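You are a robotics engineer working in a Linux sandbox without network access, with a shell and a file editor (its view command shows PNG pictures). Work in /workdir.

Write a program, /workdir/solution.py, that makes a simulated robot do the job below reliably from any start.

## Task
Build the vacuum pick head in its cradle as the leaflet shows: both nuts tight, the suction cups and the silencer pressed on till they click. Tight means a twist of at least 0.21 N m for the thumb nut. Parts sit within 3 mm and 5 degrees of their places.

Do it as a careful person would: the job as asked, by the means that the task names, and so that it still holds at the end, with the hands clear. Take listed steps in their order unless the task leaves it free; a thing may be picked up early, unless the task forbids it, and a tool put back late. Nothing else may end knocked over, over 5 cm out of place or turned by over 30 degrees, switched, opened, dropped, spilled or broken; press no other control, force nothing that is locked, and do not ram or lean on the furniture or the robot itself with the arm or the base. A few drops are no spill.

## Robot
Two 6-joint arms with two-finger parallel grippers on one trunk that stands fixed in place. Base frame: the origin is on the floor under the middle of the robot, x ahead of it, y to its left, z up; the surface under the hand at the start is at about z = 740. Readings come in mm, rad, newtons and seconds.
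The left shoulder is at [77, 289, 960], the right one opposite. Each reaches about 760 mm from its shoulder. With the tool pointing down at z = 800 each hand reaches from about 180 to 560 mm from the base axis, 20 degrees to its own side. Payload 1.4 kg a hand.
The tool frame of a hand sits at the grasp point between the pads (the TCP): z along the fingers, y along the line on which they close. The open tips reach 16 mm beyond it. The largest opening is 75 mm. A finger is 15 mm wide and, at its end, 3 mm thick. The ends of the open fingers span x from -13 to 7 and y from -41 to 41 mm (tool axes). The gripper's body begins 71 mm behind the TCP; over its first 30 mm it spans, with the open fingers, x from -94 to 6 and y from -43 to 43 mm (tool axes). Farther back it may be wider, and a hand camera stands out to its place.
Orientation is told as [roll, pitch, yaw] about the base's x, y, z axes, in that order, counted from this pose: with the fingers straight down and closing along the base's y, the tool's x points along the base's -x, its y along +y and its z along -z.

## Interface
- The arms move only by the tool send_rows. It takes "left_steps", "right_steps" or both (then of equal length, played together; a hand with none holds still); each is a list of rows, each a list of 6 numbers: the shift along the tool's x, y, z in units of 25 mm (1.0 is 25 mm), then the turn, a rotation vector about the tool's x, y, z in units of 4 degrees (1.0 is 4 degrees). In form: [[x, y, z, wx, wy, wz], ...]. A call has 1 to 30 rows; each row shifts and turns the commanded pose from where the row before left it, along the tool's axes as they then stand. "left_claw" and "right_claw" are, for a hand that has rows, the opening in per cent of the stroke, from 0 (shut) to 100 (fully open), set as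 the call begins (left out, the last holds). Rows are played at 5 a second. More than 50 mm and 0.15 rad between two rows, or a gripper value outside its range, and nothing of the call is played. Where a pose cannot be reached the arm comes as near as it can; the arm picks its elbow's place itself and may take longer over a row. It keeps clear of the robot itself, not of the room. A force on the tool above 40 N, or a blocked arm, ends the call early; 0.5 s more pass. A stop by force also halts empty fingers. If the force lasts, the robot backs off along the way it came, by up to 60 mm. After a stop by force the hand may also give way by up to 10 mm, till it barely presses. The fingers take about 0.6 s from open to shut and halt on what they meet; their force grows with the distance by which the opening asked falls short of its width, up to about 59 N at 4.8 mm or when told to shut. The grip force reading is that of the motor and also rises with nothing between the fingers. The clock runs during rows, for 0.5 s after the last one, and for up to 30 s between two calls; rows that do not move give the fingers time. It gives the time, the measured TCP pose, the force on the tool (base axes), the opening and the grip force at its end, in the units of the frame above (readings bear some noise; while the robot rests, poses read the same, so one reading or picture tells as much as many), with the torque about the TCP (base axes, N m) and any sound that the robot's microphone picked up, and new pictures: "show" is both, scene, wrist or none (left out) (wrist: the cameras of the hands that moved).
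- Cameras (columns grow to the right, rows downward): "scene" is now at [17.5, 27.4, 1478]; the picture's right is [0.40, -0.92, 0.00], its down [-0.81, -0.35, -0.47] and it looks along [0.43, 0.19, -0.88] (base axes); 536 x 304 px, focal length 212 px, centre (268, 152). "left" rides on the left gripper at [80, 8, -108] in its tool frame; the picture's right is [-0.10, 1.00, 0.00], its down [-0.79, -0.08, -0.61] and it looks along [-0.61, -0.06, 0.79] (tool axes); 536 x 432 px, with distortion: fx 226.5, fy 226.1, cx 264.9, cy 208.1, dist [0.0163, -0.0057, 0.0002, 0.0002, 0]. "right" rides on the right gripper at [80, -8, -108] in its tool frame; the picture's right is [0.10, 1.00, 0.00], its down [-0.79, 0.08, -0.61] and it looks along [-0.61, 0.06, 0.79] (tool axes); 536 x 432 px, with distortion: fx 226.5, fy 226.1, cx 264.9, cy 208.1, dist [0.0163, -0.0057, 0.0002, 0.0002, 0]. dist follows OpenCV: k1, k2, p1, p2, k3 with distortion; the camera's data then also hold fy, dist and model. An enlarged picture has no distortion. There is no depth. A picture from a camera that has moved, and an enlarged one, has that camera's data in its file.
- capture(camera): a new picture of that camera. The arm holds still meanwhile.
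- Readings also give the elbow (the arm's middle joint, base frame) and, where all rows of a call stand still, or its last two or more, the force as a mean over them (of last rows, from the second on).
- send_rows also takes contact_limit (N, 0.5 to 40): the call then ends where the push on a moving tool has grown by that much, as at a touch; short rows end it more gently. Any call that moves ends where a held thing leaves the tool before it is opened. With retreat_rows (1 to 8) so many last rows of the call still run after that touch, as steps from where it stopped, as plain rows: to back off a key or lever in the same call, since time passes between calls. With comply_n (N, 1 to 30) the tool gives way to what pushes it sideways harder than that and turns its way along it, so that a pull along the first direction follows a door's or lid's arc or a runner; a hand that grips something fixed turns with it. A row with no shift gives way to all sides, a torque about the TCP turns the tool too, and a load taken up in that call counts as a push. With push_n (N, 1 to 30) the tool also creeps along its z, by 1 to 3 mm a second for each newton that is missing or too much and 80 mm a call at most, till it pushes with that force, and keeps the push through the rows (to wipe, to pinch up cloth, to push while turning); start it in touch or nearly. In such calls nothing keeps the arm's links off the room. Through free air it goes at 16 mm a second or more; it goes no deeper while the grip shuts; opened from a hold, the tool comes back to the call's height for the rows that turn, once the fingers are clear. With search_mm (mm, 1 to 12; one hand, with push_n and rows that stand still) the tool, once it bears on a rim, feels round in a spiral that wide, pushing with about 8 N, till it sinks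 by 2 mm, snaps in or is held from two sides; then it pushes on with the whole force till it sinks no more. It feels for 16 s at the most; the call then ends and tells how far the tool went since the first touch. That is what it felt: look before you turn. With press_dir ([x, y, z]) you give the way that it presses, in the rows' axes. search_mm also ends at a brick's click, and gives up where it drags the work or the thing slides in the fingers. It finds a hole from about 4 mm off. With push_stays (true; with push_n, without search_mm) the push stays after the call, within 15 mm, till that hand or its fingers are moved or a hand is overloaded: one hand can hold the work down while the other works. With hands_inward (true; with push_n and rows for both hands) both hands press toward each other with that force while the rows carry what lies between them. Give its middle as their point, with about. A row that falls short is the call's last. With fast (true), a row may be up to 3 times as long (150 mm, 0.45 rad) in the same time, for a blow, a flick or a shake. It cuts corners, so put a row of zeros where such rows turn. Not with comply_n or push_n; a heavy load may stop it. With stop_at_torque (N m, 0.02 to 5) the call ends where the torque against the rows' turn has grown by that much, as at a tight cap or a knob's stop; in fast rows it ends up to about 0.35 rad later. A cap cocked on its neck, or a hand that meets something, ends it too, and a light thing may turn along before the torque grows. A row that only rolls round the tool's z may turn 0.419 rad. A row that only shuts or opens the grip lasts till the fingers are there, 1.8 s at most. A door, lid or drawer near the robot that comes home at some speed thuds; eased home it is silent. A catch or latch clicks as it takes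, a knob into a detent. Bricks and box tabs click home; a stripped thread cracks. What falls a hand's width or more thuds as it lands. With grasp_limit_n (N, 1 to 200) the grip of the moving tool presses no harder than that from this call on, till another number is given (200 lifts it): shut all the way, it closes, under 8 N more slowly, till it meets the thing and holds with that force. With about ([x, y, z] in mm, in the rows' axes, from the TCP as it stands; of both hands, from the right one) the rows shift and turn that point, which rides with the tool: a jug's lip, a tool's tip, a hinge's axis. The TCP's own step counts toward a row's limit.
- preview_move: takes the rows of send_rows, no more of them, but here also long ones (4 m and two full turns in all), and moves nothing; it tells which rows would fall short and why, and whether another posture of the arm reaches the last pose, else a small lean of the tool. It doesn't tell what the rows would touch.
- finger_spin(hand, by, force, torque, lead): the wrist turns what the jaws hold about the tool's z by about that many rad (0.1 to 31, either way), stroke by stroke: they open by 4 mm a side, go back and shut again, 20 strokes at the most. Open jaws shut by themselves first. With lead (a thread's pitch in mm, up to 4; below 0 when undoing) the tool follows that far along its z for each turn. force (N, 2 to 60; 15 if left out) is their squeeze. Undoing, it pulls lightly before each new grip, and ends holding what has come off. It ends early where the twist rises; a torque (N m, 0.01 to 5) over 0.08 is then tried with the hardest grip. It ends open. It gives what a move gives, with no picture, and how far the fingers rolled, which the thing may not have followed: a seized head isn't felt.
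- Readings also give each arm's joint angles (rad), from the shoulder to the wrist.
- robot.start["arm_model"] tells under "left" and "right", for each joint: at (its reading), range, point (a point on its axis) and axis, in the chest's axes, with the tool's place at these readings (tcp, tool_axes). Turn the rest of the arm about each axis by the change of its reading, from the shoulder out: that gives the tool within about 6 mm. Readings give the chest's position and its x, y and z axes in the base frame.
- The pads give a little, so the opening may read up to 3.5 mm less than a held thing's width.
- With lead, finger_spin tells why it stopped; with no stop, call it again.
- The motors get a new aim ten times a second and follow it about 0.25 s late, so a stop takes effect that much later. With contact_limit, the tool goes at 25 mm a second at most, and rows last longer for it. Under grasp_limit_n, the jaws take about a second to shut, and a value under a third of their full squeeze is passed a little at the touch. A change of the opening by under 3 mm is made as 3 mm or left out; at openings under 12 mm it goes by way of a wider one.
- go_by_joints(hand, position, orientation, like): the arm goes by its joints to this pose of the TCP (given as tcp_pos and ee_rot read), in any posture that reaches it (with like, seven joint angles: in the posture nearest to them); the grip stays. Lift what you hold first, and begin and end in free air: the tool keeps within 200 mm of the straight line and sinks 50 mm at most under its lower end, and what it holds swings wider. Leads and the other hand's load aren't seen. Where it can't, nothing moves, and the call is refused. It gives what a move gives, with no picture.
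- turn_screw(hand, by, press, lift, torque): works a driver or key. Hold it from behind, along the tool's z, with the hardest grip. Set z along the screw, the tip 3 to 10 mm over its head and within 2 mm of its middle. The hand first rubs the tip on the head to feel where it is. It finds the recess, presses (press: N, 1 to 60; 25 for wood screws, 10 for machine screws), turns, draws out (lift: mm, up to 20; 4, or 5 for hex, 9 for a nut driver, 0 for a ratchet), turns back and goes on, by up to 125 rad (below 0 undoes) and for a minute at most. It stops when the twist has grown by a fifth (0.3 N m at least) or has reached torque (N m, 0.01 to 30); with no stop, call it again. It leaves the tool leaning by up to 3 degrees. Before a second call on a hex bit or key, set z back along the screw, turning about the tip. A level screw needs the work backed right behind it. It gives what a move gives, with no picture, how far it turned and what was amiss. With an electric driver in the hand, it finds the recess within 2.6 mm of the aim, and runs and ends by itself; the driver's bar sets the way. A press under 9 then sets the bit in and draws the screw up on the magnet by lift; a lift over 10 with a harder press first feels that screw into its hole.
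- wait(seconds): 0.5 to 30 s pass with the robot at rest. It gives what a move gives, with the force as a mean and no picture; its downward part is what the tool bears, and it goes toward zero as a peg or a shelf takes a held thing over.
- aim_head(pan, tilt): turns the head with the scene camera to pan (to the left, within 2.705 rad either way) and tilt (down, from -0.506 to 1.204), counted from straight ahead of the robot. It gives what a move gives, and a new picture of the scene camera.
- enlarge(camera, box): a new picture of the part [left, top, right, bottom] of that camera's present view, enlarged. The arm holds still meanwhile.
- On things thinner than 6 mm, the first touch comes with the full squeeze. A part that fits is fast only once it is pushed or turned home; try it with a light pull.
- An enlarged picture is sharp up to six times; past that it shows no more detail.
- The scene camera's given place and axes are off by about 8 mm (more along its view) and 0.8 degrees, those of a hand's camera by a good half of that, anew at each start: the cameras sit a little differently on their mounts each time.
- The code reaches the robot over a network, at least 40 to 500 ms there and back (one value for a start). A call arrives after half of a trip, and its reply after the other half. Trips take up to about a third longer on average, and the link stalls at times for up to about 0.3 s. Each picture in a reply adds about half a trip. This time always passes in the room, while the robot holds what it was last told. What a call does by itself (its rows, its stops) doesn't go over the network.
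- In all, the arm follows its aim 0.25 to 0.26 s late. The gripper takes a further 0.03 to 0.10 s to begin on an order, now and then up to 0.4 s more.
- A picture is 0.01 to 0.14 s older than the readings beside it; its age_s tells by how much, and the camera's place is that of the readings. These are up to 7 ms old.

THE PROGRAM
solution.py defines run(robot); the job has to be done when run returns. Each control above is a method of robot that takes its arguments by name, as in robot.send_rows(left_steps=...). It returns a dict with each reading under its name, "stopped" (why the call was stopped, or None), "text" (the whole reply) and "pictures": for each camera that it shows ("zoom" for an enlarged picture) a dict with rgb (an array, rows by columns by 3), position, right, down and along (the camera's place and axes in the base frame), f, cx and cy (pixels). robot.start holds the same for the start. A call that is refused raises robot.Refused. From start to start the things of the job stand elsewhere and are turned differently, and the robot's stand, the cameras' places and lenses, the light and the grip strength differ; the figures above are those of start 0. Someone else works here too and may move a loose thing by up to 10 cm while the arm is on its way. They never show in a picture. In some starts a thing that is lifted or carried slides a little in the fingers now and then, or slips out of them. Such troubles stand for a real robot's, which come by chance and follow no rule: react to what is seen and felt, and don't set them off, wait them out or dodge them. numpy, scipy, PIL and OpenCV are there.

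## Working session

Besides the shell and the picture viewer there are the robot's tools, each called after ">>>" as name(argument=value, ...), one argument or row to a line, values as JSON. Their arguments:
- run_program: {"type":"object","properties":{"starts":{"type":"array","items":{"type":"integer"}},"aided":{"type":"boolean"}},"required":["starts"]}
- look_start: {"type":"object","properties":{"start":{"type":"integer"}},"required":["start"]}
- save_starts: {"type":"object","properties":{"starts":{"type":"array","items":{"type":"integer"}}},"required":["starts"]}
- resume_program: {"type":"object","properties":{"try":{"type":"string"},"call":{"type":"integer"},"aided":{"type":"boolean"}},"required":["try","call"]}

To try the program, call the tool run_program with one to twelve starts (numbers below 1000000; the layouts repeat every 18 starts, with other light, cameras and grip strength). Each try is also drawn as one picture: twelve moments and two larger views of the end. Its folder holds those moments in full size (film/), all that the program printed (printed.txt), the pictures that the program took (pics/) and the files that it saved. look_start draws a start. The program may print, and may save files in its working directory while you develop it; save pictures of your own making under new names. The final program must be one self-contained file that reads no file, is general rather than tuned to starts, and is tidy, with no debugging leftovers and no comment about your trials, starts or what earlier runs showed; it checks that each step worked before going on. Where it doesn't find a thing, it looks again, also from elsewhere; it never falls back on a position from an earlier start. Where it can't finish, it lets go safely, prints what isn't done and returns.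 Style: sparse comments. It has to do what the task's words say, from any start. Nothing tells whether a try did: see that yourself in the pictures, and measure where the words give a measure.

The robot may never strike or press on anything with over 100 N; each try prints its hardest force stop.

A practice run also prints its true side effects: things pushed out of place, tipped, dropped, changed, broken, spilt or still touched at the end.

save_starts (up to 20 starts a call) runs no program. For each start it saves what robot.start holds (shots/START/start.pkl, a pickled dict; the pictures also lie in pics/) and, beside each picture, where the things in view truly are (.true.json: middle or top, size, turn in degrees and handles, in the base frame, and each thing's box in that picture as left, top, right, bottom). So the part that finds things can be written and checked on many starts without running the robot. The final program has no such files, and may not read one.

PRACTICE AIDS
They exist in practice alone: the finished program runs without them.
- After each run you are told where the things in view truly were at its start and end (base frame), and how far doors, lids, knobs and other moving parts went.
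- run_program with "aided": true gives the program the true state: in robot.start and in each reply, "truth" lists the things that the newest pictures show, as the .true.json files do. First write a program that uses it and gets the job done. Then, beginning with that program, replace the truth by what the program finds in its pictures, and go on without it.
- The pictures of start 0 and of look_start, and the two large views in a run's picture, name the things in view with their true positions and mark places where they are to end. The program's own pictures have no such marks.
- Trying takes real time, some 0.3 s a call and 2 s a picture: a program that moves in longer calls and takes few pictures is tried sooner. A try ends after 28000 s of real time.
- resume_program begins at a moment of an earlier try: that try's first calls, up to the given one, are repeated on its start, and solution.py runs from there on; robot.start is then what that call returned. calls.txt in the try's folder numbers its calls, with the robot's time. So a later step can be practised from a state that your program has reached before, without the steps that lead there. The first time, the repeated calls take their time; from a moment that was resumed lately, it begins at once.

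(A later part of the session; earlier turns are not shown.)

```bash
cd /workdir && cat src/c_vision.py src/d_find.py
```

```text
# ---------------------------------------------------------------- fitting shapes to pictures

class View:
    def __init__(self, picture):
        self.rgb = np.ascontiguousarray(picture["rgb"], np.uint8)
        self.size = np.array(self.rgb.shape[1::-1])
        self.f = np.array([picture["f"], picture.get("fy", picture["f"])])
        self.centre = np.array([picture["cx"], picture["cy"]]) - 0.5
        self.k1, self.k2 = picture["dist"][:2] if picture.get("dist") is not None else (0.0, 0.0)
        self.p = np.array(picture["position"], float)
        self.R = Rotation.from_matrix(np.array([picture[k] for k in ("right", "down", "along")]).T).as_matrix()
        self.blurred = {}

    move = Thing.move

    def project(self, P):
        X = (P - self.p) @ self.R
        x = X[..., :2] / np.maximum(X[..., 2:], 1.0)
        if self.k1:
            r2 = np.minimum((x * x).sum(-1, keepdims=True), 3.0)
            x = x * (1 + r2 * (self.k1 + r2 * self.k2))
        return self.centre + self.f * x

    def ray(self, uv):
        x = x0 = (np.asarray(uv, float) - self.centre) / self.f
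        for _ in range(3):
            r2 = np.minimum((x * x).sum(-1, keepdims=True), 3.0)
            x = x0 / (1 + r2 * (self.k1 + r2 * self.k2))
        return x @ self.R[:, :2].T + self.R[:, 2]

    def pixels(self):
        return np.stack(np.meshgrid(*map(np.arange, self.size)), -1)

    def at_height(self, uv, z):
        d = self.ray(uv)
        return self.p + d * (z - self.p[2]) / np.minimum(d[..., 2:], -1e-3)

    def scale(self, P):
        """Pixels per mm at P."""
        return self.f[0] / np.maximum((P - self.p) @ self.R[:, 2], 1.0)

    def shows(self, P, border=3):
        uv = self.project(P)
        return ((uv > border) & (uv < self.size - 1 - border)).all(-1) & ((P - self.p) @ self.R[:, 2] > 25)

    def sample(self, uv, blur=0.7):
        blur = 0.7 * 1.5 ** round(np.log(max(blur, 0.7) / 0.7) / np.log(1.5))
        if blur not in self.blurred:
            self.blurred[blur] = cv2.GaussianBlur(self.rgb.astype(np.float32), (0, 0), blur)
        n = uv.size // 2
        at = np.zeros((n // 1024 + 1, 1024, 2), np.float32)
        at.reshape(-1, 2)[:n] = uv.reshape(-1, 2)
        values = cv2.remap(self.blurred[blur], at, None, cv2.INTER_LINEAR, borderMode=cv2.BORDER_REPLICATE)
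        return values.reshape(-1, 3)[:n].reshape(uv.shape[:-1] + (3,))

    def edginess(self, uv, normal, blur):
        """0..1: how much the picture looks like an edge with this normal."""
        n = normal * max(blur, 0.8)
        across, lengthwise = (norm(self.sample(uv + d, blur) - self.sample(uv - d, blur)) for d in (n, n[..., ::-1] * [-1, 1]))
        return np.maximum(across - lengthwise, 0) / (across + lengthwise + 8)


def unhidden(view, P, blockers):
    i = np.flatnonzero(view.shows(P))
    for b in blockers:
        if len(i):
            i = i[~b.shape.hides(b.local(P[i]), b.local(view.p))]
    return i


def outline(view, things, blockers, spacing=3.0):
    """Visible outline points, their tangents and their owners, a few pixels apart."""
    parts = []
    for k, t in enumerate(things):
        P, T = t.shape.edges(t.local(view.p))
        P, T = t.world(P), T @ t.R.T
        length = np.cumsum(norm(view.project(P + T / 2) - view.project(P - T / 2)) * view.shows(P))
        keep = np.diff(length // spacing, prepend=0) > 0
        parts.append((P[keep], T[keep], np.full(keep.sum(), k)))
    P, T, owner = (np.concatenate(a) for a in zip(*parts))
    i = unhidden(view, P, list(things) + [b for b in blockers if b not in things])
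    return P[i], unit(T[i]), owner[i]


def normals(view, P, T):
    uv = view.project(P)
    return uv, unit(view.project(P + 0.1 * T) - uv)[..., ::-1] * [-1, 1]


def nearest_edges(view, uv, n, reach):
    """Offset along each normal to the likeliest edge, and that edge's strength."""
    step = max(0.5, reach / 8)
    s = np.arange(-round(reach / step) - 2, round(reach / step) + 3) * step
    at = uv[:, None] + s[:, None] * n[:, None]
    t = n[:, None, ::-1] * [-1, 1]
    v = sum(view.sample(at + k * t, step) for k in (-1.2, 0, 1.2)) / 3
    g = norm(v[:, 2:] - v[:, :-2])
    a, b, c, s = g[:, :-2], g[:, 1:-1], g[:, 2:], s[2:-2]
    score = ((b >= a) & (b > c)) * b / (b + 10) * np.exp(-(s / reach) ** 2)
    at = np.arange(len(uv)), score.argmax(1)
    a, b, c = a[at], b[at], c[at]
    return s[at[1]] + step * np.clip(0.5 * (a - c) / np.minimum(a - 2 * b + c, -1e-6), -1, 1), b * (score[at] > 0)


def rate(view, P, T, moves, centre, blur, most=240):
    """How well an outline fits after each move (shift, turn about the centre); poor moves drop out early."""
    order = np.random.default_rng(0).permutation(len(P))[:most]
    score, alive = np.zeros(len(moves)), np.arange(len(moves))
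    for n in (24, 80, most) if len(moves) > 500 else (most,):
        i = order[:n]
        score[:] = 0
        for part in np.array_split(alive, len(alive) * n // 200000 + 1):
            Q = turn(moves[part, 3:]).transpose(0, 2, 1)
            X = (P[i] - centre) @ Q + centre + moves[part, None, :3]
            score[part] = (view.edginess(*normals(view, X, T[i] @ Q), blur) * view.shows(X)).sum(1) / max(len(i), 1)
        alive = np.argsort(-score)[:max(200, len(alive) // 6)]
    return score


class Freedom:
    """Things (or views) that may move as one, and the spread of that move: three shifts, three turns."""

    def __init__(self, members, centre, spread, axes=np.eye(3)):
        self.members, self.centre = members, np.array(centre, float)
        self.basis = np.kron(np.eye(2), axes) * np.array(spread, float)
        self.used = np.zeros(6)

    def apply(self, x):
        self.used += x
        m = self.basis @ x
        for member in self.members:
            member.move(m[:3], turn(m[3:]), self.centre)
        self.centre = self.centre + m[:3]


def refine(views, things, blockers, freedoms, reach=2.0, rounds=6):
    """Pulls outlines onto the edges within reach (mm); leaves each thing's share of matched outline in .match."""
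    for fraction in np.geomspace(1, min(1.0, 0.5 / reach), rounds):
        rows, errors, weights, widths, owners, hits = [], [], [], [], [], []
        for view in views:
            P, T, owner = outline(view, things, blockers)
            if not len(P):
                continue
            uv, n = normals(view, P, T)
            scale = np.median(view.scale(P))
            L = np.clip(reach * fraction * scale, 2.0, 30.0)
            s, strength = nearest_edges(view, uv, n, L)
            g = np.stack([((view.project(P + 0.01 * e) - uv) * n).sum(1) * 100 for e in np.eye(3)], 1)
            J = []
            for f in freedoms:
                sign = np.array([t in f.members for t in things], float)[owner] - (view in f.members)
                J.append(sign[:, None] * np.c_[g, np.cross(P - f.centre, g)] @ f.basis)
            sigma = np.hypot(0.6, 0.25 * scale)
            rows.append(np.hstack(J) / sigma)
            errors.append(s / sigma)
            weights.append(strength / (strength + 4) * (strength > 1.5))
            widths.append(np.full(len(s), 0.5 * L / sigma))
            owners.append(owner)
            hits.append(strength > 2)
        if not rows:
            for t in things:
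                t.match = t.seen = 0.0
            return 0.0
        J, e, w0, width, owner, hit = (np.concatenate(a) for a in (rows, errors, weights, widths, owners, hits))
        used = np.concatenate([f.used for f in freedoms])
        x = np.zeros(len(used))
        for k in (2, 1.4, 1, 0.8, 0.7, 0.7):
            w = w0 / (1 + ((e - J @ x) / (k * width)) ** 2) ** 2
            x = np.linalg.solve(J.T @ (J * w[:, None]) + np.eye(len(x)), J.T @ (w * e) - used)
        for f, part in zip(freedoms, x.reshape(-1, 6)):
            f.apply(part)
    doubt = np.linalg.inv(J.T @ (J * w[:, None]) / 6 + np.eye(len(x)))
    for k, f in enumerate(freedoms):
        f.doubt = f.basis @ doubt[6 * k:6 * k + 6, 6 * k:6 * k + 6] @ f.basis.T
    hit &= np.abs(e - J @ x) < 1.2
    for k, t in enumerate(things):
        t.seen = (owner == k).sum()
        t.match = hit[owner == k].sum() / max(t.seen, 8)
    return hit.mean()


def snap(view, things, blockers, freedom, ranges, step):
    """Tries a grid of moves (ranges: shifts in mm and turns along the freedom's axes) and takes the best."""
    P, T, _ = outline(view, things, blockers)
    if len(P) < 10:
        return 0.0
    lever = np.percentile(norm(P - freedom.centre), 80)
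    steps = [step] * 3 + [1.5 * step / lever] * 3
    grid = lattice(*[np.arange(-round(r / s), round(r / s) + 1) * s for r, s in zip(ranges, steps)])
    axes = unit(freedom.basis.T)
    moves = grid @ axes
    score = rate(view, P, T, moves, freedom.centre, 0.55 * step * np.median(view.scale(P)))
    best = (score * (1 - 0.05 * ((grid / np.maximum(ranges, 1e-9)) ** 2).sum(1))).argmax()
    shift, Q = moves[best, :3], turn(moves[best, 3:])
    for member in freedom.members:
        if view in freedom.members:
            member.move(-shift, Q.T, freedom.centre + shift)
        else:
            member.move(shift, Q, freedom.centre)
    if view not in freedom.members:
        freedom.centre = freedom.centre + shift
    return score[best]


# ---------------------------------------------------------------- finding things

FIXED = 1e-6
HUES = {"cartridge": (-15, 14, 0.5), "filter": (17, 40, 0.45), "nut": (28, 60, 0.16), "silencer": (38, 62, 0.35),
        "cup": (198, 228, 0.4), "cradle": (105, 165, 0.2)}


def on_plane(thing, shift, twist):
    return Freedom([thing], thing.p, [shift, shift, FIXED, FIXED, FIXED, twist])


def stitch(wide, tiles, lo, hi, scale=1.3):
    """One view straight down, put together from a picture and enlarged parts of it."""
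    size = (np.subtract(hi, lo) * scale).astype(int)
    picture = dict(rgb=np.zeros((*size, 3)), position=wide.p, right=-EY, down=-EX, along=-UP, f=scale * (wide.p[2] - MAT),
                   cx=(hi[1] - wide.p[1]) * scale, cy=(hi[0] - wide.p[0]) * scale)
    view = View(picture)
    P = view.at_height(view.pixels(), MAT)
    base = cv2.remap(wide.rgb, wide.project(P).astype(np.float32), None, cv2.INTER_LINEAR, borderMode=cv2.BORDER_REPLICATE)
    view.rgb = base.copy()
    for tile in tiles:
        inside = tile.shows(P, 1)
        if inside.any():
            part = cv2.remap(tile.rgb, tile.project(P).astype(np.float32), None, cv2.INTER_LINEAR)[inside]
            view.rgb[inside] = np.clip(part * (base[inside].mean(0) / part.mean(0)), 0, 255)
    return view


def coloured(view, kind):
    """Mask of the pixels that have this part's colour."""
    rgb = cv2.GaussianBlur(view.rgb, (0, 0), 1.0).astype(np.float32) + 1
    some = rgb[::5, ::5].reshape(-1, 3)
    grey = some[(some.min(1) > 0.72 * some.max(1)) & (some[:, 1] > 90)]
    if len(grey) > 50:
        grey = grey[grey[:, 1] >= np.median(grey[:, 1])]
        rgb /= np.median(grey / grey[:, 1:2], 0).clip(0.88, 1.14)
    h, s, v = cv2.split(cv2.cvtColor(rgb, cv2.COLOR_RGB2HSV))
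    low, high, saturation = HUES[kind]
    return ((h - low) % 360 < high - low) & (s > saturation) & (v > 35)


def mask_at(mask, uv):
    u, v = np.moveaxis(uv.round().astype(int), -1, 0)
    return mask[v.clip(0, mask.shape[0] - 1), u.clip(0, mask.shape[1] - 1)]


def colour_share(view, mask, thing, blockers):
    z = np.linspace(0.15, 0.9, 6) * thing.height
    r = 0.7 * np.interp(z, *thing.shape.lathes[0][1].T[::-1])
    P = thing.world(np.vstack([around(0, *ring, 9)[0] for ring in zip(r, z)]))
    P = P[unhidden(view, P, [b for b in blockers if b is not thing])]
    return mask_at(mask, view.project(P)).sum() / max(len(P), 20)


def straight_edges(view):
    grey = cv2.cvtColor(view.rgb, cv2.COLOR_RGB2GRAY)
    found = [cv2.createLineSegmentDetector(*way, quant=1.2).detect(grey)[0] for way in ((1, 0.8), (0, 0.5))]
    return np.vstack([np.zeros((0, 2, 2))] + [f.reshape(-1, 2, 2) for f in found if f is not None])


def share_in_view(view, thing, blockers):
    P = thing.world(thing.shape.marks[0][::5])
    return len(unhidden(view, P, [b for b in blockers if b is not thing])) / len(P)


def plausible(view, thing, others):
    """Whether a long thing has the right colour and a place of its own."""
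    kind = thing.kind
    if kind == "leaflet":
        return thing.R[0, 1] > 0.7 and view.sample(view.project(thing.world(lattice([-150, 0, 150], [0], [-25])))).std(0).max() < 25
    reach = 0.8 * thing.shape.hi[0]
    if kind == "basket":
        c = view.sample(view.project(thing.world(lattice([-reach, 0, reach], [-70, 0, 70], [45]))))
        return (c[:, 2] > 1.4 * c[:, 0]).mean() > 0.6
    if kind == "mat":
        return sum((np.abs(thing.local(t.p)) < thing.shape.hi)[:2].all() for t in others if t.kind in LONG + ("rack",)) > 1
    if kind == "cradle":
        c = view.sample(view.project(thing.world(lattice([-130, -110, 110, 130], [-12, 12], [33]))))
        return (c[:, 1] > 1.15 * c[:, 0]).mean() > 0.45
    P = thing.world(lattice(np.array([-0.9, -0.53, -0.18, 0.18, 0.53, 0.9]) * reach, [-10, 10], [thing.shape.solids[0][:, 2].max()]))
    if len(unhidden(view, P - 12 * unit(view.p - P), [t for t in others if t.kind != "mat"])) < 7:
        return False
    light = np.median(view.sample(view.project(P)))
    return light < 85 if kind == "plate" else light > 95


def find_long(view, segments, kind, others, floor=0.0):
    """Lays a long edge of the shape on each straight edge of the picture and keeps the best fit."""
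    shape = SHAPES[kind]
    z = {"plate": MAT + 9, "mat": TABLE, "leaflet": TABLE, "basket": TABLE}.get(kind, MAT) + floor
    edge = np.array([0, shape.solids[0][:, 1].min(), 0 if kind == "leaflet" else shape.solids[0][:, 2].max()])
    ends = view.at_height(segments, z + edge[2])
    lengths = norm(ends[:, 1] - ends[:, 0])
    blockers = [t for t in others if t.kind != "mat"]
    found = []
    for a, b in ends[(lengths > max(70, 0.35 * shape.hi[0])) & (lengths < 2.12 * shape.hi[0])]:
        slack = 1.07 * shape.hi[0] - norm(b - a) / 2
        for d in (unit(b - a), unit(a - b)):
            R = about(UP, heading(d))
            thing = Thing(kind, (a + b) / 2 - R @ edge, R)
            P, T, _ = outline(view, [thing], [], 6)
            if len(P) > 20:
                shifts = np.arange(-slack, slack + 1, 2.0)[:, None] * d
                score = rate(view, P, T, np.c_[shifts, 0 * shifts], thing.p, 1.5 * view.scale(thing.p))
                thing.p += shifts[score.argmax()]
                found.append((score.max(), thing))
    best, tried = [], []
    for _, t in sorted(found, key=lambda f: -f[0]):
        if len(best) == 6 or any(norm(t.p - p) < 2.5 for p in tried):
            continue
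        if plausible(view, t, others) and share_in_view(view, t, blockers) > (0.6 if kind in LONG else 0.45):
            tried.append(t.p)
            refine([view], [t], blockers, [Freedom([t], t.p, [8, 8, 6, 0.01, 0.01, 0.05])], 4, 4)
            best.append((fit_of(view, t, blockers) * share_in_view(view, t, blockers) ** 0.5, t))
    score, thing = max(best, key=lambda f: f[0], default=(0, None))
    return thing if score > (0.4 if kind in LONG + ("rack",) else 0.2) else None


def fit_of(view, thing, blockers):
    P, T, _ = outline(view, [thing], blockers, 2)
    return view.edginess(*normals(view, P, T), 0.3 * view.scale(thing.p)).sum() / (len(P) + 8) if len(P) else 0.0


def ground(P, others, margin=1.5):
    z = np.full(np.shape(P)[:-1], TABLE)
    for mat in others:
        if mat.kind == "mat":
            z = np.where((np.abs(mat.local(P)) < mat.shape.hi + margin)[..., :2].all(-1), MAT, z)
    return z


def settle(view, thing, others):
    """Slides a small thing along the line of sight till it rests on the mat or the table."""
    sight = (view.p - thing.middle) / (view.p - thing.middle)[2]
    if thing.axis[2] > 0.98:
        thing.p = thing.p + sight * (MAT - thing.p[2])
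        thing.p = thing.p + sight * (ground(thing.p, others) - MAT)
    else:
        P = thing.world(thing.shape.corners)
        rise = TABLE - P[:, 2].min()
        P = P + sight * rise
        thing.p = thing.p + sight * (rise + (ground(P, others, -3) - P[:, 2]).max())


def posed(kind, middle, axis):
    return Thing(kind, middle - axis * SHAPES[kind].hi[2] / 2, swing(UP, axis))


def fallen_axes(kind, count=32):
    a = np.arange(count) * 2 * np.pi / count
    axes = np.c_[np.cos(a), np.sin(a), 0 * a]
    return axes[:count // 2] if kind == "filter" else axes


def loose(thing, shift=5.0, rise=None):
    standing = thing.axis[2] > 0.995
    tilt = FIXED if standing else 0.15
    return Freedom([thing], thing.middle, [shift, shift, rise or (FIXED if standing else 1.5), tilt, tilt, tilt])


def quality(view, thing, blockers, mask):
    q = fit_of(view, thing, blockers) * min(1, share_in_view(view, thing, blockers) + 0.35)
    if mask is None or q == 0:
        return q
    if thing.kind not in HUES:
        return q * min(1, 0.2 + 1.3 * colour_share(view, mask, thing, blockers))
    uv = view.project(thing.world(thing.shape.corners))
    rim = uv[ConvexHull(uv).vertices]
    spill = mask_at(mask, rim + unit(rim - rim.mean(0)) * 3.5 * view.scale(thing.p)).mean()
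    return q * min(1, colour_share(view, mask, thing, blockers) + 0.15) * (1 - 0.7 * spill)


def try_poses(view, kind, spots, axes, step, keep):
    """The best few poses with the middle at one of the spots and one of the axes."""
    centre, found = spots.mean(0), []
    for axis in axes:
        P, T, _ = outline(view, [posed(kind, centre, axis)], [], max(2.0, 1.6 * view.scale(centre)))
        if len(P) > 10:
            score = rate(view, P, T, np.c_[spots - centre, 0 * spots], centre, 0.5 * step * view.scale(centre), 100)
            for _ in range(keep):
                i = score.argmax()
                found.append((score[i], posed(kind, spots[i], axis)))
                score = score * (norm(spots - spots[i]) > 12)
    return found


def distinct(view, found):
    """The candidates that no better one covers in the picture."""
    kept = []
    found = sorted(found, key=lambda f: -f[0])
    while found:
        kept.append(found.pop(0))
        if found:
            P = np.array([t.middle for _, t in found])
            found = [found[i] for i in unhidden(view, P - 80 * unit(view.p - P), [kept[-1][1]])]
    return kept


def polish(view, found, others, mask, count):
    blockers = [t for t in others if t.kind != "mat"]
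    result = []
    for _, thing in distinct(view, found)[:count]:
        variants = [thing]
        if thing.axis[2] < 0.5 and thing.height > 40:
            side = unit(np.cross(thing.axis, view.p - thing.middle))
            variants += [posed(thing.kind, thing.middle, about(side, a) @ thing.axis) for a in (0.3, 0.65)]
        for t in variants:
            for reach in (2.0, 1.0):
                settle(view, t, others)
                refine([view], [t], blockers, [loose(t)], reach, 2)
            result.append((quality(view, t, blockers, mask) - 0.03 * (t.axis[2] < 0.99), t))
    return result


def unexplained(view, others, area):
    """Mask of the fine detail that belongs neither to a long edge nor to a known thing: bare metal parts."""
    top = stitch(view, [], np.subtract(area[0], 80), np.add(area[1], 80))
    grey = cv2.GaussianBlur(top.rgb[..., 1], (0, 0), 0.7)
    rest = np.full(grey.shape, 255.0, np.float32)
    for way in [t.R[:, k] for t in others if t.kind == "mat" for k in (0, 1)] or [EX, EY]:
        shifts = np.arange(-5, 6)[:, None] * 18 * way[1::-1]
        copies = [cv2.warpAffine(grey, np.c_[np.eye(2), s], tuple(top.size), borderMode=cv2.BORDER_REPLICATE) for s in shifts]
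        d = grey - np.partition(copies, 5, axis=0)[5].astype(np.float32)
        rest = np.where(np.abs(d) < np.abs(rest), d, rest)
    P = top.at_height(top.pixels(), MAT)
    known = (~view.shows(P)).astype(np.uint8)
    for t in others:
        if t.kind == "mat":
            x, y = (P - t.p) @ t.R[:, 0], (P - t.p) @ t.R[:, 1] * np.sign(t.R[0, 1]) + t.shape.hi[1]
            known[y < -15] = 1
            lettering = (np.abs(x) < 75) & (y < 38)
            rest[lettering] = np.minimum(rest[lettering] + 12, 0)
            continue
        hulls = t.shape.solids + [np.vstack([around(x, *ring, 3)[0] for ring in p]) for x, p in t.shape.lathes]
        if t.kind in LONG:
            hulls.append(box(t.shape.lo - [6, 13, 9], flat(t.shape.hi) + [6, 13, 0]))
        for v in hulls:
            v = t.world(v)
            v[:, 2] = v[:, 2].clip(max=top.p[2] - 5)
            cv2.fillConvexPoly(known, cv2.convexHull(top.project(v).round().astype(np.int32)), 1)
    detail = np.abs(rest - cv2.GaussianBlur(rest, (0, 0), 2.5)) * (1 - cv2.dilate(known, np.ones((9, 9))))
    level = 1.6 + 1.5 * np.median(detail[detail > 0]) if detail.any() else 1.0
    mask = cv2.GaussianBlur(np.minimum(detail, 3 * level), (0, 0), 3) > level
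    uv = top.project(view.at_height(view.pixels(), MAT)).astype(np.float32)
    return cv2.remap(mask.astype(np.uint8), uv, None, cv2.INTER_NEAREST) > 0


def find_small(view, kind, others, area, wanted):
    """Candidates (quality, thing) within the area (low corner, high corner), best first."""
    step = 1.5
    spots = lattice(*[np.arange(a, b, step) for a, b in zip(*area)], [MAT + 0.4 * SHAPES[kind].hi[2]])
    spots = spots[view.shows(spots)]
    if not len(spots):
        return []
    if kind in HUES:
        near = mask = coloured(view, kind)
    else:
        mask = unexplained(view, others, area)
        near = cv2.GaussianBlur(mask.astype(np.float32), (0, 0), 9 * np.median(view.scale(spots))) > 0.05
    spots = spots[mask_at(near, view.project(spots))]
    raised = spots + 16 * unit(view.p - spots)
    spots = spots[unhidden(view, raised, [t for t in others if t.kind != "mat"])]
    cell = (spots[:, :2] // (0.08 * (view.p[2] - MAT))) @ [1000, 1]
    groups = [spots[cell == c] for c in np.unique(cell)]
    result = []
    for axes in ([UP], fallen_axes(kind)):
        found = [f for g in groups if len(g) > 5 for f in try_poses(view, kind, g, axes, step, 3 if len(axes) == 1 else 1)]
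        found = [(score * (0.3 + colour_share(view, mask, t, [])), t) for score, t in found]
        result = distinct(view, result + polish(view, found, others, mask, wanted + 5))
        sure = [t for q, t in result if q > (0.48 if kind in HUES else 0.38)]
        if len(sure) >= wanted:
            break
        groups = [g[unhidden(view, g - 40 * unit(view.p - g), sure)] for g in groups]
    return result


def find_fixtures(view, wide):
    """The long parts and what else stands on the bench; levels the view on them."""
    segments, things = straight_edges(view), [Thing("stand", [0, 0, 0])]
    for kind in ("plate", "cradle", "manifold", "bar", "rack", "mat", "leaflet", "basket"):
        thing = find_long(view, segments, kind, things)
        if thing is None:
            continue
        things.append(thing)
        z = {"plate": MAT + 9, "mat": TABLE, "leaflet": TABLE, "basket": TABLE}.get(kind, MAT)
        if len(things) == 2:
            shift = (z - thing.p[2]) * wide.R[:, 2] / wide.R[2, 2]
            view.p, wide.p, thing.p = view.p + shift, wide.p + shift, thing.p + shift
        thing.p, thing.R = view.at_height(view.project(thing.p), z), about(UP, heading(thing.R[:, 0]))
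        if kind in ("mat", "basket"):
            level = Freedom([view, wide], things[1].p, [FIXED, FIXED, 20, 0.02, 0.02, FIXED])
            refine([view], things[1:], things, [level] + [on_plane(t, 10, 0.05) for t in things[1:]], 5, 5)
    return things
```

```bash
cd /workdir && cat src/e_arm.py src/f_bench.py
```

```text
# ---------------------------------------------------------------- arms

STROKE = 75.0


class Failed(Exception):
    pass


def hand_parts(p, R, gap):
    fingers = [Thing("finger", p + R[:, 1] * s * gap / 2, R * [1, s, 1]) for s in (1, -1)]
    return fingers + [Thing("palm", p, R)]


def skin(shape, steps):
    """Points on a shape's surface, with a spacing for each solid."""
    points = [shape.corners]
    for v, step in zip(shape.solids, steps):
        for a, b, c in v[ConvexHull(v).simplices]:
            n = int(max(norm(b - a), norm(c - a), norm(c - b)) / step * 1.5) + 1
            w = lattice(range(n + 1), range(n + 1)) / n
            P = a + w[w.sum(1) <= 1] @ [b - a, c - a]
            points.append(P[np.unique((P / step).round(), axis=0, return_index=True)[1]])
    return np.vstack(points)


FINGER_SKIN = skin(SHAPES["finger"], (4, 7, 14))
BODY_SKIN = np.vstack([skin(SHAPES["palm"], (20, 40)), skin(SHAPES["camera"], (9, 12))])


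def hand_skin(gap):
    finger = FINGER_SKIN + EY * gap / 2
    return np.vstack([finger, finger * [1, -1, 1], BODY_SKIN])


class Arm:
    """One arm: its readings, its command, and a learnt model of where the hand truly is."""
    LAG = np.array([3, 11, 6, 4, 5, 5]) * 1e-3
    STIFFNESS = np.array([80, 80, 80, 10, 10, 10]) * 1e3

    def __init__(self, robot, side):
        self.robot, self.side = robot, side
        self.kin = Kinematics(side, robot.start["arm_model"][side]["range"])
        self.samples, self.weights = [], None
        self.held, self.grip, self.load = None, None, 0.0
        self.sounds = ""
        self.read(robot.start)
        self.command = self.reading
        view = View(robot.start["pictures"][side])
        self.lens = view.f, view.centre, view.size
        self.mount = (view.p - self.reading[0]) @ self.reading[1], self.reading[1].T @ view.R

    def read(self, reply):
        side = self.side
        self.reading = (np.array(reply[side + "_tcp_pos"], float),
                        Rotation.from_euler("xyz", reply[side + "_ee_rot"]).as_matrix() @ DOWNWARD)
        self.q = self.kin.joints(*self.reading)
        self.gap = reply[side + "_finger_gap"]
        self.force = np.array(reply.get(side + "_mean force", reply[side + "_force"]), float)

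    def jacobian(self, q):
        p, R = self.kin.pose(q)
        moved, turned_ = self.kin.pose((q[:, None] + 1e-4 * np.eye(6)).reshape(-1, 6))
        spin = turn_of(turned_ @ np.repeat(R, 6, 0).transpose(0, 2, 1))
        return np.c_[moved - np.repeat(p, 6, 0), spin].reshape(-1, 6, 6).transpose(0, 2, 1) * 1e4

    def features(self, q):
        """How joint offsets and offsets of the hand and of the map would displace the hand, each by its spread."""
        (p, R), J = self.kin.pose(q), self.jacobian(q)
        F = np.zeros((len(q), 6, 19))
        F[:, :, :6] = J * 2.5 * DEG
        F[:, :3, 6:9], F[:, 3:, 9:12] = 8 * R, 1.5 * DEG * R
        F[:, :3, 12:15] = np.diag([10, 10, 8])
        F[:, :3, 15:18] = 6 * about(UP, -q[:, 0] * self.kin.mirror[1])
        F[:, :, 18] = J[:, :, 1] * norm(flat(p - self.kin.base))[:, None] / 400 * DEG
        return F

    def kernel(self, a, b):
        near = np.exp(-0.5 * (norm(a[:, None] - b) / 0.35) ** 2) + 0.3 * np.exp(-norm(a[:, None] - b) / 0.12)
        local = np.diag([1.2, 1.2, 1.2, 0.35 * DEG, 0.35 * DEG, 0.35 * DEG]) ** 2
        return self.features(a).reshape(-1, 19) @ self.features(b).reshape(-1, 19).T + np.kron(near, local)

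    def learn(self, palm, doubt):
        """Takes in where the hand was seen to be at the present reading."""
        error = np.r_[palm.p - self.reading[0], turn_of(palm.R @ self.reading[1].T)]
        self.samples = [s for s in self.samples if norm(s[0] - self.q) > 0.12][-40:] + [(self.q, error, doubt)]
        q, errors, doubts = (np.array(a) for a in zip(*self.samples))
        doubts[:-1] += np.diag([0.8] * 3 + [0.3 * DEG] * 3) ** 2
        self.weights = q, np.linalg.solve(self.kernel(q, q) + block_diag(*doubts), errors.ravel())
        self.carry()

    def error(self, q):
        if self.weights is None:
            return np.zeros(q.shape)
        return (self.kernel(q.reshape(-1, 6), self.weights[0]) @ self.weights[1]).reshape(q.shape)

    def pose(self, q=None):
        q = self.q if q is None else q
        (p, R), e = self.kin.pose(q), self.error(q)
        return p + e[..., :3], turn(e[..., 3:]) @ R

    def solve(self, p, R):
        """The joint readings at which the hand truly has this pose."""
        q = self.kin.joints(p, R)
        for _ in range(4 if q.size < 150 else 2):
            e = self.error(q)
            q = self.kin.joints(p - e[..., :3], turn(-e[..., 3:]) @ R)
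        return q

    @property
    def aim(self):
        return self.kin.joints(*self.command) - self.strain(self.q, self.load * UP)[0]

    def rows(self, postures):
        rows = []
        for p, R in zip(*self.kin.pose(postures + self.strain(postures, self.load * UP))):
            p0, R0 = self.command
            rows.append(np.r_[(p - p0) @ R0 / 25, turn_of(R0.T @ R) / (4 * DEG)].round(6).tolist())
            self.command = p, R
        return rows

    def paced(self, postures, speed=1.0):
        """Postures, one for each row, along the way from the command through these; it eases in and out."""
        way = np.vstack([np.linspace(a, b, 24) for a, b in chain([self.aim] + list(postures))])
        p, R = self.kin.pose(way)
        length = np.maximum(norm(np.diff(p, axis=0)) / 46, norm(turn_of(R[1:] @ R[:-1].transpose(0, 2, 1))) / 0.14)
        length = np.r_[0, np.cumsum(length / speed + 1e-9)]
        for n in range(1, 400):
            k = np.arange(n)
            pace = np.minimum(1, 0.25 + 0.35 * np.minimum(k, n - 1 - k))
            if pace.sum() >= length[-1]:
                break
        return list(np.stack([np.interp(np.cumsum(pace) / pace.sum() * length[-1], length, j) for j in way.T], 1))

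    def take(self, reply):
        self.read(reply)
        self.stopped = reply["stopped"]
        if "commanded pose is now the measured" in reply["text"]:
            self.command = self.reading
        self.carry()
        return reply

    def carry(self):
        if self.held is not None:
            p, R = self.pose()
            self.held.p, self.held.R = p + R @ self.grip[0], R @ self.grip[1]

    def hold(self, thing):
        p, R = self.pose()
        self.held, self.grip = thing, ((thing.p - p) @ R, R.T @ thing.R)

    def play(self, postures, gap=None, **options):
        if gap is not None:
            options[self.side + "_claw"] = float(np.clip(100 * gap / STROKE, 0, 100))
        for k in range(0, len(postures), 30):
            before = self.command
            try:
                reply = self.take(self.robot.send_rows(**{self.side + "_steps": self.rows(postures[k:k + 30])}, **options))
            except self.robot.Refused as refusal:
                self.command = before
                raise Failed(f"a move was refused: {refusal}")
            if self.stopped:
                break
        return reply

    def lead(self, step):
        """How far the command has to be ahead for the joints to make this step against their friction."""
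        return self.LAG * np.clip(step / 0.002, -1, 1)

    def glide(self, postures, gap=None):
        """A move through free air; what the arm falls short by beyond its friction is sag, and is made up for from then on."""
        before = self.q if len(postures) < 4 else postures[-4]
        self.play(postures, gap)
        if self.stopped:
            raise Failed(f"the {self.side} arm was stopped: {self.stopped}")
        lead, moved = self.aim - self.q, self.q - before
        lead = np.where(np.abs(moved) > 0.003, 0.5 * (lead + self.lead(moved)), lead)
        lead = np.clip(lead, -1.2 * self.LAG, 1.2 * self.LAG)
        self.command = self.kin.pose(self.q + lead + self.strain(self.q, self.load * UP)[0])

    def line(self, p, R, pace):
        """Postures for a short way to this pose, pace mm a row; going down, it lines up first."""
        p0, R0 = self.pose()
        w = turn_of(R @ R0.T)
        n = int(np.ceil(max(norm(p - p0), 150 * norm(w)) / pace + 1e-6))
        f = np.r_[np.arange(1, n), [n - 0.25] * (n > 1), n][:, None] / n
        early = np.minimum(1, 2 * f) if p[2] < p0[2] else f
        q = self.solve(p0 + (f * UP + early * (1 - UP)) * (p - p0), turn(early * w) @ R0)
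        if self.kin.margin(q).min() < min(0, self.kin.margin(self.q)):
            raise Failed(f"out of the {self.side} arm's reach")
        lead, postures = np.clip(self.aim - self.q, -self.LAG, self.LAG), []
        for a, b in chain([self.q, *q]):
            lead = np.clip(lead + 2 * self.lead(b - a), -self.LAG, self.LAG)
            postures.append(b + lead)
        return postures

    def reach(self, p, R, tolerance=1.0, lever=25.0, pace=8.0, tries=5, slack=1.0):
        """Goes straight to a pose and nudges the hand till the readings agree; the height counts less by slack."""
        self.glide(self.line(p, R, pace))
        goal = self.solve(p, R)
        J = self.jacobian(goal[None])[0] * np.array([1, 1, 1 / slack, lever, lever, lever])[:, None]
        for _ in range(tries):
            miss = J @ (goal - self.q)
            if norm(miss) < tolerance:
                break
            step = np.linalg.solve(J.T @ J + 25 ** 2 * np.eye(6), J.T @ miss)
            lead = self.aim - self.q
            lead = np.where(lead * step > self.lead(step) * step, lead, 0.8 * self.lead(step))
            self.glide([self.q + step + lead])
        return norm(J @ (goal - self.q))

    def fingers(self, gap, force=200):
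        return self.play([self.aim] * 2, gap, grasp_limit_n=force)

    def strain(self, q, force):
        """How far the command has to lie from these postures for the tool to press with this force."""
        return force @ self.jacobian(np.atleast_2d(q))[:, :3] / self.STIFFNESS

    def bearing(self, q, forces):
        """Postures that press straight down from q, one for each force."""
        return list(q + np.outer(forces, self.strain(q, -UP)))

    def limbs(self):
        q1, q2, q3, q4 = self.q[:4]
        out = about(UP, -q1) @ EX * self.kin.mirror
        p, parts = self.kin.base + self.kin.SHOULDER * out + self.error(self.q)[:3], []
        for kind, length, a in (("limb", self.kin.UPPER, q2), ("limb", self.kin.FORE, q2 + q3 + self.kin.KINK),
                                ("wrist", self.kin.LINK, q2 + q3 + q4)):
            way = np.sin(a) * out + np.cos(a) * UP
            parts.append(Thing(kind, p, swing(UP, way)))
            p = p + length * way
        return parts + [Thing("camera", *self.pose())]

    def view(self, picture):
        view, (p, R) = View(picture), self.pose()
        view.p, view.R = p + R @ self.mount[0], R @ self.mount[1]
        return view

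    def picture(self):
        return self.view(self.robot.capture(camera=self.side)["pictures"][self.side])

    def close_up(self, P, margin):
        """An enlarged picture of these points."""
        (p, R), (f, centre, size) = self.pose(), self.lens
        X = ((np.reshape(P, (-1, 3)) - p) @ R - self.mount[0]) @ self.mount[1]
        box_ = framing(X, margin, f, centre, size)
        return self.view(self.robot.enlarge(camera=self.side, box=box_)["pictures"]["zoom"])


def framing(X, margin, f, centre, size):
    depth = np.maximum(X[:, 2:], 20)
    lo, hi = (centre + f * (X[:, :2] - margin) / depth).min(0), (centre + f * (X[:, :2] + margin) / depth).max(0)
    half = size * np.clip(((hi - lo) / size).max(), 1 / 6, 0.9) / 2
    middle = np.clip((lo + hi) / 2, half, size - half)
    return [int(v) for v in np.r_[middle - half, middle + half]]


# ---------------------------------------------------------------- the bench: map, looking and moving

class Bench:
    AREA = (np.array([100.0, -430.0]), np.array([790.0, 720.0]))

    def __init__(self, robot):
        self.robot = robot
        self.arms = self.left, self.right = Arm(robot, "left"), Arm(robot, "right")
        self.things = [Thing("stand", [0, 0, 0])]
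        self.built = []

    def all(self, *kinds):
        return [t for t in self.things if t.kind in kinds]

    def blockers(self, arm=None):
        things = [t for t in self.things if t.kind != "mat"]
        return things + [part for a in self.arms for part in hand_parts(*a.pose(), a.gap)]

    def distance(self, P, ignore=(), limit=30.0):
        """Distance of points from everything on the bench, up to a limit."""
        d = np.minimum(P[:, 2] - TABLE, limit)
        for t in self.things:
            if t in ignore:
                continue
            corners = t.world(t.shape.corners)
            i = np.flatnonzero(P[:, 2] < corners[:, 2].max() + limit)
            i = i[((P[i] > corners.min(0) - limit) & (P[i] < corners.max(0) + limit)).all(1)]
            if len(i):
                d[i] = np.minimum(d[i], t.shape.distance(t.local(P[i])))
            if t.kind == "basket":
                d = np.minimum(d, P[:, 1] - corners[:, 1].min() - 10)   # the wall runs along its far side
        return d

    def clearance(self, points, p, R, ignore=(), limit=30.0):
        """For each pose, the least distance of these points of the tool frame."""
        parts = np.array_split(np.arange(len(p)), len(p) // 100 + 1)
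        return np.concatenate([self.distance((points @ R[i].transpose(0, 2, 1) + p[i, None]).reshape(-1, 3), ignore, limit)
                               .reshape(len(i), len(points)).min(1) for i in parts])

    def route(self, arm, goal, gap):
        """Postures that lead to the goal well clear of everything."""
        points = hand_skin(max(gap or 0, arm.gap))
        if arm.held is not None:
            points = np.vstack([points, skin(arm.held.shape, (10,)) @ arm.grip[1].T + arm.grip[0]])
        ends = np.array([arm.q, goal])
        p, R = arm.pose(ends)
        room = self.clearance(points, p, R, [arm.held])
        radius = norm(flat(p - arm.kin.base))[:, None]
        inward = flat(arm.kin.base - p) / radius * (radius > 400) + EX * (p[:, :1] < 290)
        best = None
        for height, draw in [(0, 0)] + [(h, d) for h in (820, 850, 880, 915, 950) for d in (0, 0.4, 1.0)]:
            rise = np.maximum(height - p[:, 2:], 0)
            vias = list(arm.solve(p + rise * (UP + draw * inward), R)) + [goal]
            way = np.vstack([np.linspace(a, b, 3 + int(norm(b - a) / 0.05)) for a, b in chain([arm.q] + vias)])
            if arm.kin.margin(way).min() < min(0.02, arm.kin.margin(ends).min() - 0.005):
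                continue
            at, turned_ = arm.pose(way)
            need = np.minimum(22, (room - 1 + 0.3 * norm(at[:, None] - p)).min(1))
            spare = (self.clearance(points, at, turned_, [arm.held]) - need).min()
            if best is None or spare > best[0]:
                best = spare, vias
            if spare >= 0:
                break
        if best is None or best[0] < -12:
            raise Failed(f"no clear way for the {arm.side} arm")
        return best[1]

    def travel(self, arm, goal, gap=None, speed=1.0):
        if arm.kin.margin(goal) < 0:
            raise Failed(f"out of the {arm.side} arm's reach")
        arm.glide(arm.paced(self.route(arm, goal, gap), speed), gap)

    def together(self, goals):
        ways = [arm.paced([goal]) for arm, goal in zip(self.arms, goals)]
        n = max(map(len, ways))
        ways = [way + way[-1:] * (n - len(way)) for way in ways]
        for k in range(0, n, 30):
            reply = self.robot.send_rows(**{a.side + "_steps": a.rows(way[k:k + 30]) for a, way in zip(self.arms, ways)})
            for arm in self.arms:
                arm.take(reply)
            if reply["stopped"]:
                raise Failed(reply["stopped"])

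    def calibrate(self, arm):
        """Finds the camera's place on the hand from the open fingertips."""
        p, R = arm.pose()
        fingers = hand_parts(p, R, arm.gap)[:2]
        view = arm.close_up([f.world([0, 0, 6]) for f in fingers], 20)
        mount = Freedom([view], p, [6, 6, 6, 0.006, 0.006, 0.009], view.R)
        snap(view, fingers, [], mount, [16, 16, 20, 0, 0, 0], 1.3)
        if refine([view], fingers, [], [mount], 1.5, 5) < 0.6:
            raise Failed(f"the {arm.side} fingers were not seen")
        arm.mount = (view.p - p) @ R, R.T @ view.R

    def locate(self, arm, view=None):
        """Finds where the hand truly is by fitting the map to its camera's picture."""
        view = view or arm.picture()
        palm, rng = Thing("palm", *arm.pose()), np.random.default_rng(0)
        step = (view.p[2] - MAT) / 75
        best = 0.0, palm, None
        for wide in range(0 if arm.samples else 2, 3 if arm.samples else 9):
            p, R = palm.p + (wide > 2) * flat(rng.normal(0, 14, 3)), palm.R
            view.p, view.R = p + R @ arm.mount[0], R @ arm.mount[1]
            hand = hand_parts(p, R, arm.gap) + ([arm.held.copy()] if arm.held is not None else [])
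            blockers = hand + self.all("stand", "basket")
            marks = [t.copy() for t in self.things if t not in blockers and t is not arm.held
                     and (t.kind not in SMALL or view.shows(t.p, -40))]
            compact = [t for t in marks if t.kind != "leaflet"]
            shift, twist = [(4, 0.025), (8, 0.05), (15, 0.1)][min(wide, 2)]
            free = Freedom([view] + hand, p, [shift] * 3 + [twist] * 3)
            if wide > 1:
                snap(view, compact, blockers, free, [0, 0, 0, 0.17, 0.17, 0.14], step * 1.3)
            if wide:
                snap(view, compact, blockers, free, [14, 14, 8, 0, 0, 0.04], step * 0.8)
            refine([view], compact, blockers, [free], step * 2.2, 5)
            slack = [Freedom([t], t.p, [4, 4, 2, 0.02, 0.01, 0.02] if t.kind == "leaflet" else [1, 1, 0.4, 0.002, 0.002, 0.004])
                     for t in marks if not any(t.p @ t.p == b.p @ b.p for b in self.built)]
            refine([view], marks, blockers, [free] + slack, step * 1.4, 4)
            seen = np.minimum([t.seen for t in marks], 80)
            score = seen @ [t.match for t in marks] / (seen.sum() + 10)
            if score > best[0]:
                best = score, hand[2], free.doubt
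            if score > 0.8:
                break
        if best[0] > 0.68:
            arm.learn(*best[1:])
        p, R = arm.pose()
        view.p, view.R, view.score = p + R @ arm.mount[0], R @ arm.mount[1], best[0]
        return view

    def from_above(self, P, margin):
        """An enlarged picture of these points by the scene camera."""
        head = self.head
        box_ = framing((P - head.p) @ head.R, margin, head.f, head.centre, head.size)
        view = View(self.robot.enlarge(camera="scene", box=box_)["pictures"]["zoom"])
        view.p, view.R = head.p, head.R
        return view

    def overview(self):
        """The whole bench from above."""
        tiles = [self.from_above(P + lattice([-95, 95], [-185, 185], [0]), 4) for P in lattice([285, 480, 675], [-225, 145, 515], [MAT])]
        return stitch(self.head, tiles, (170, -560), (900, 760))

    def gather(self, view, area, kinds=tuple(SMALL)):
        """Adds the small parts that are still missing from the map."""
        for group in ([k for k in kinds if k in HUES], [k for k in kinds if k not in HUES]):
            found = [f for k in group if len(self.all(k)) < SMALL[k]
                     for f in find_small(view, k, self.blockers() + self.all("mat"), area, SMALL[k] - len(self.all(k)))]
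            for score, thing in distinct(view, found):
                if score > (0.33 if thing.kind in HUES else 0.22) and len(self.all(thing.kind)) < SMALL[thing.kind]:
                    self.things.append(thing)

    def parked(self, arm):
        return np.array([-0.25 if arm is self.left else 0.05, -0.1, 1.5, 0.5, np.pi / 2, 0])

    def park(self, arm):
        if norm(arm.q - self.parked(arm)) > 0.2:
            self.travel(arm, self.parked(arm))

    def use(self, arm):
        """Gets the other arm out of the way, and this one its bearings."""
        self.park(self.right if arm is self.left else self.left)
        anchor = self.all("cradle" if arm is self.left else "rack")[0].p
        for back in (0, 60, -60):
            if not arm.samples:
                p = np.array([np.clip(anchor[0] - 100, 300, 380) - back / 2, anchor[1] + 50 + back, 930])
                self.travel(arm, arm.kin.joints(p, about(EY, -0.1) @ DOWNWARD))
                self.locate(arm)
        if not arm.samples:
            raise Failed(f"the {arm.side} hand did not find its bearings")

    def survey(self):
        self.together([self.parked(arm) for arm in self.arms])
        self.head = View(self.robot.aim_head(pan=0.0, tilt=1.1)["pictures"]["scene"])
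        for arm in self.arms:
            self.calibrate(arm)
        view = self.overview()
        self.things = find_fixtures(view, self.head)
        self.gather(view, self.AREA)
```

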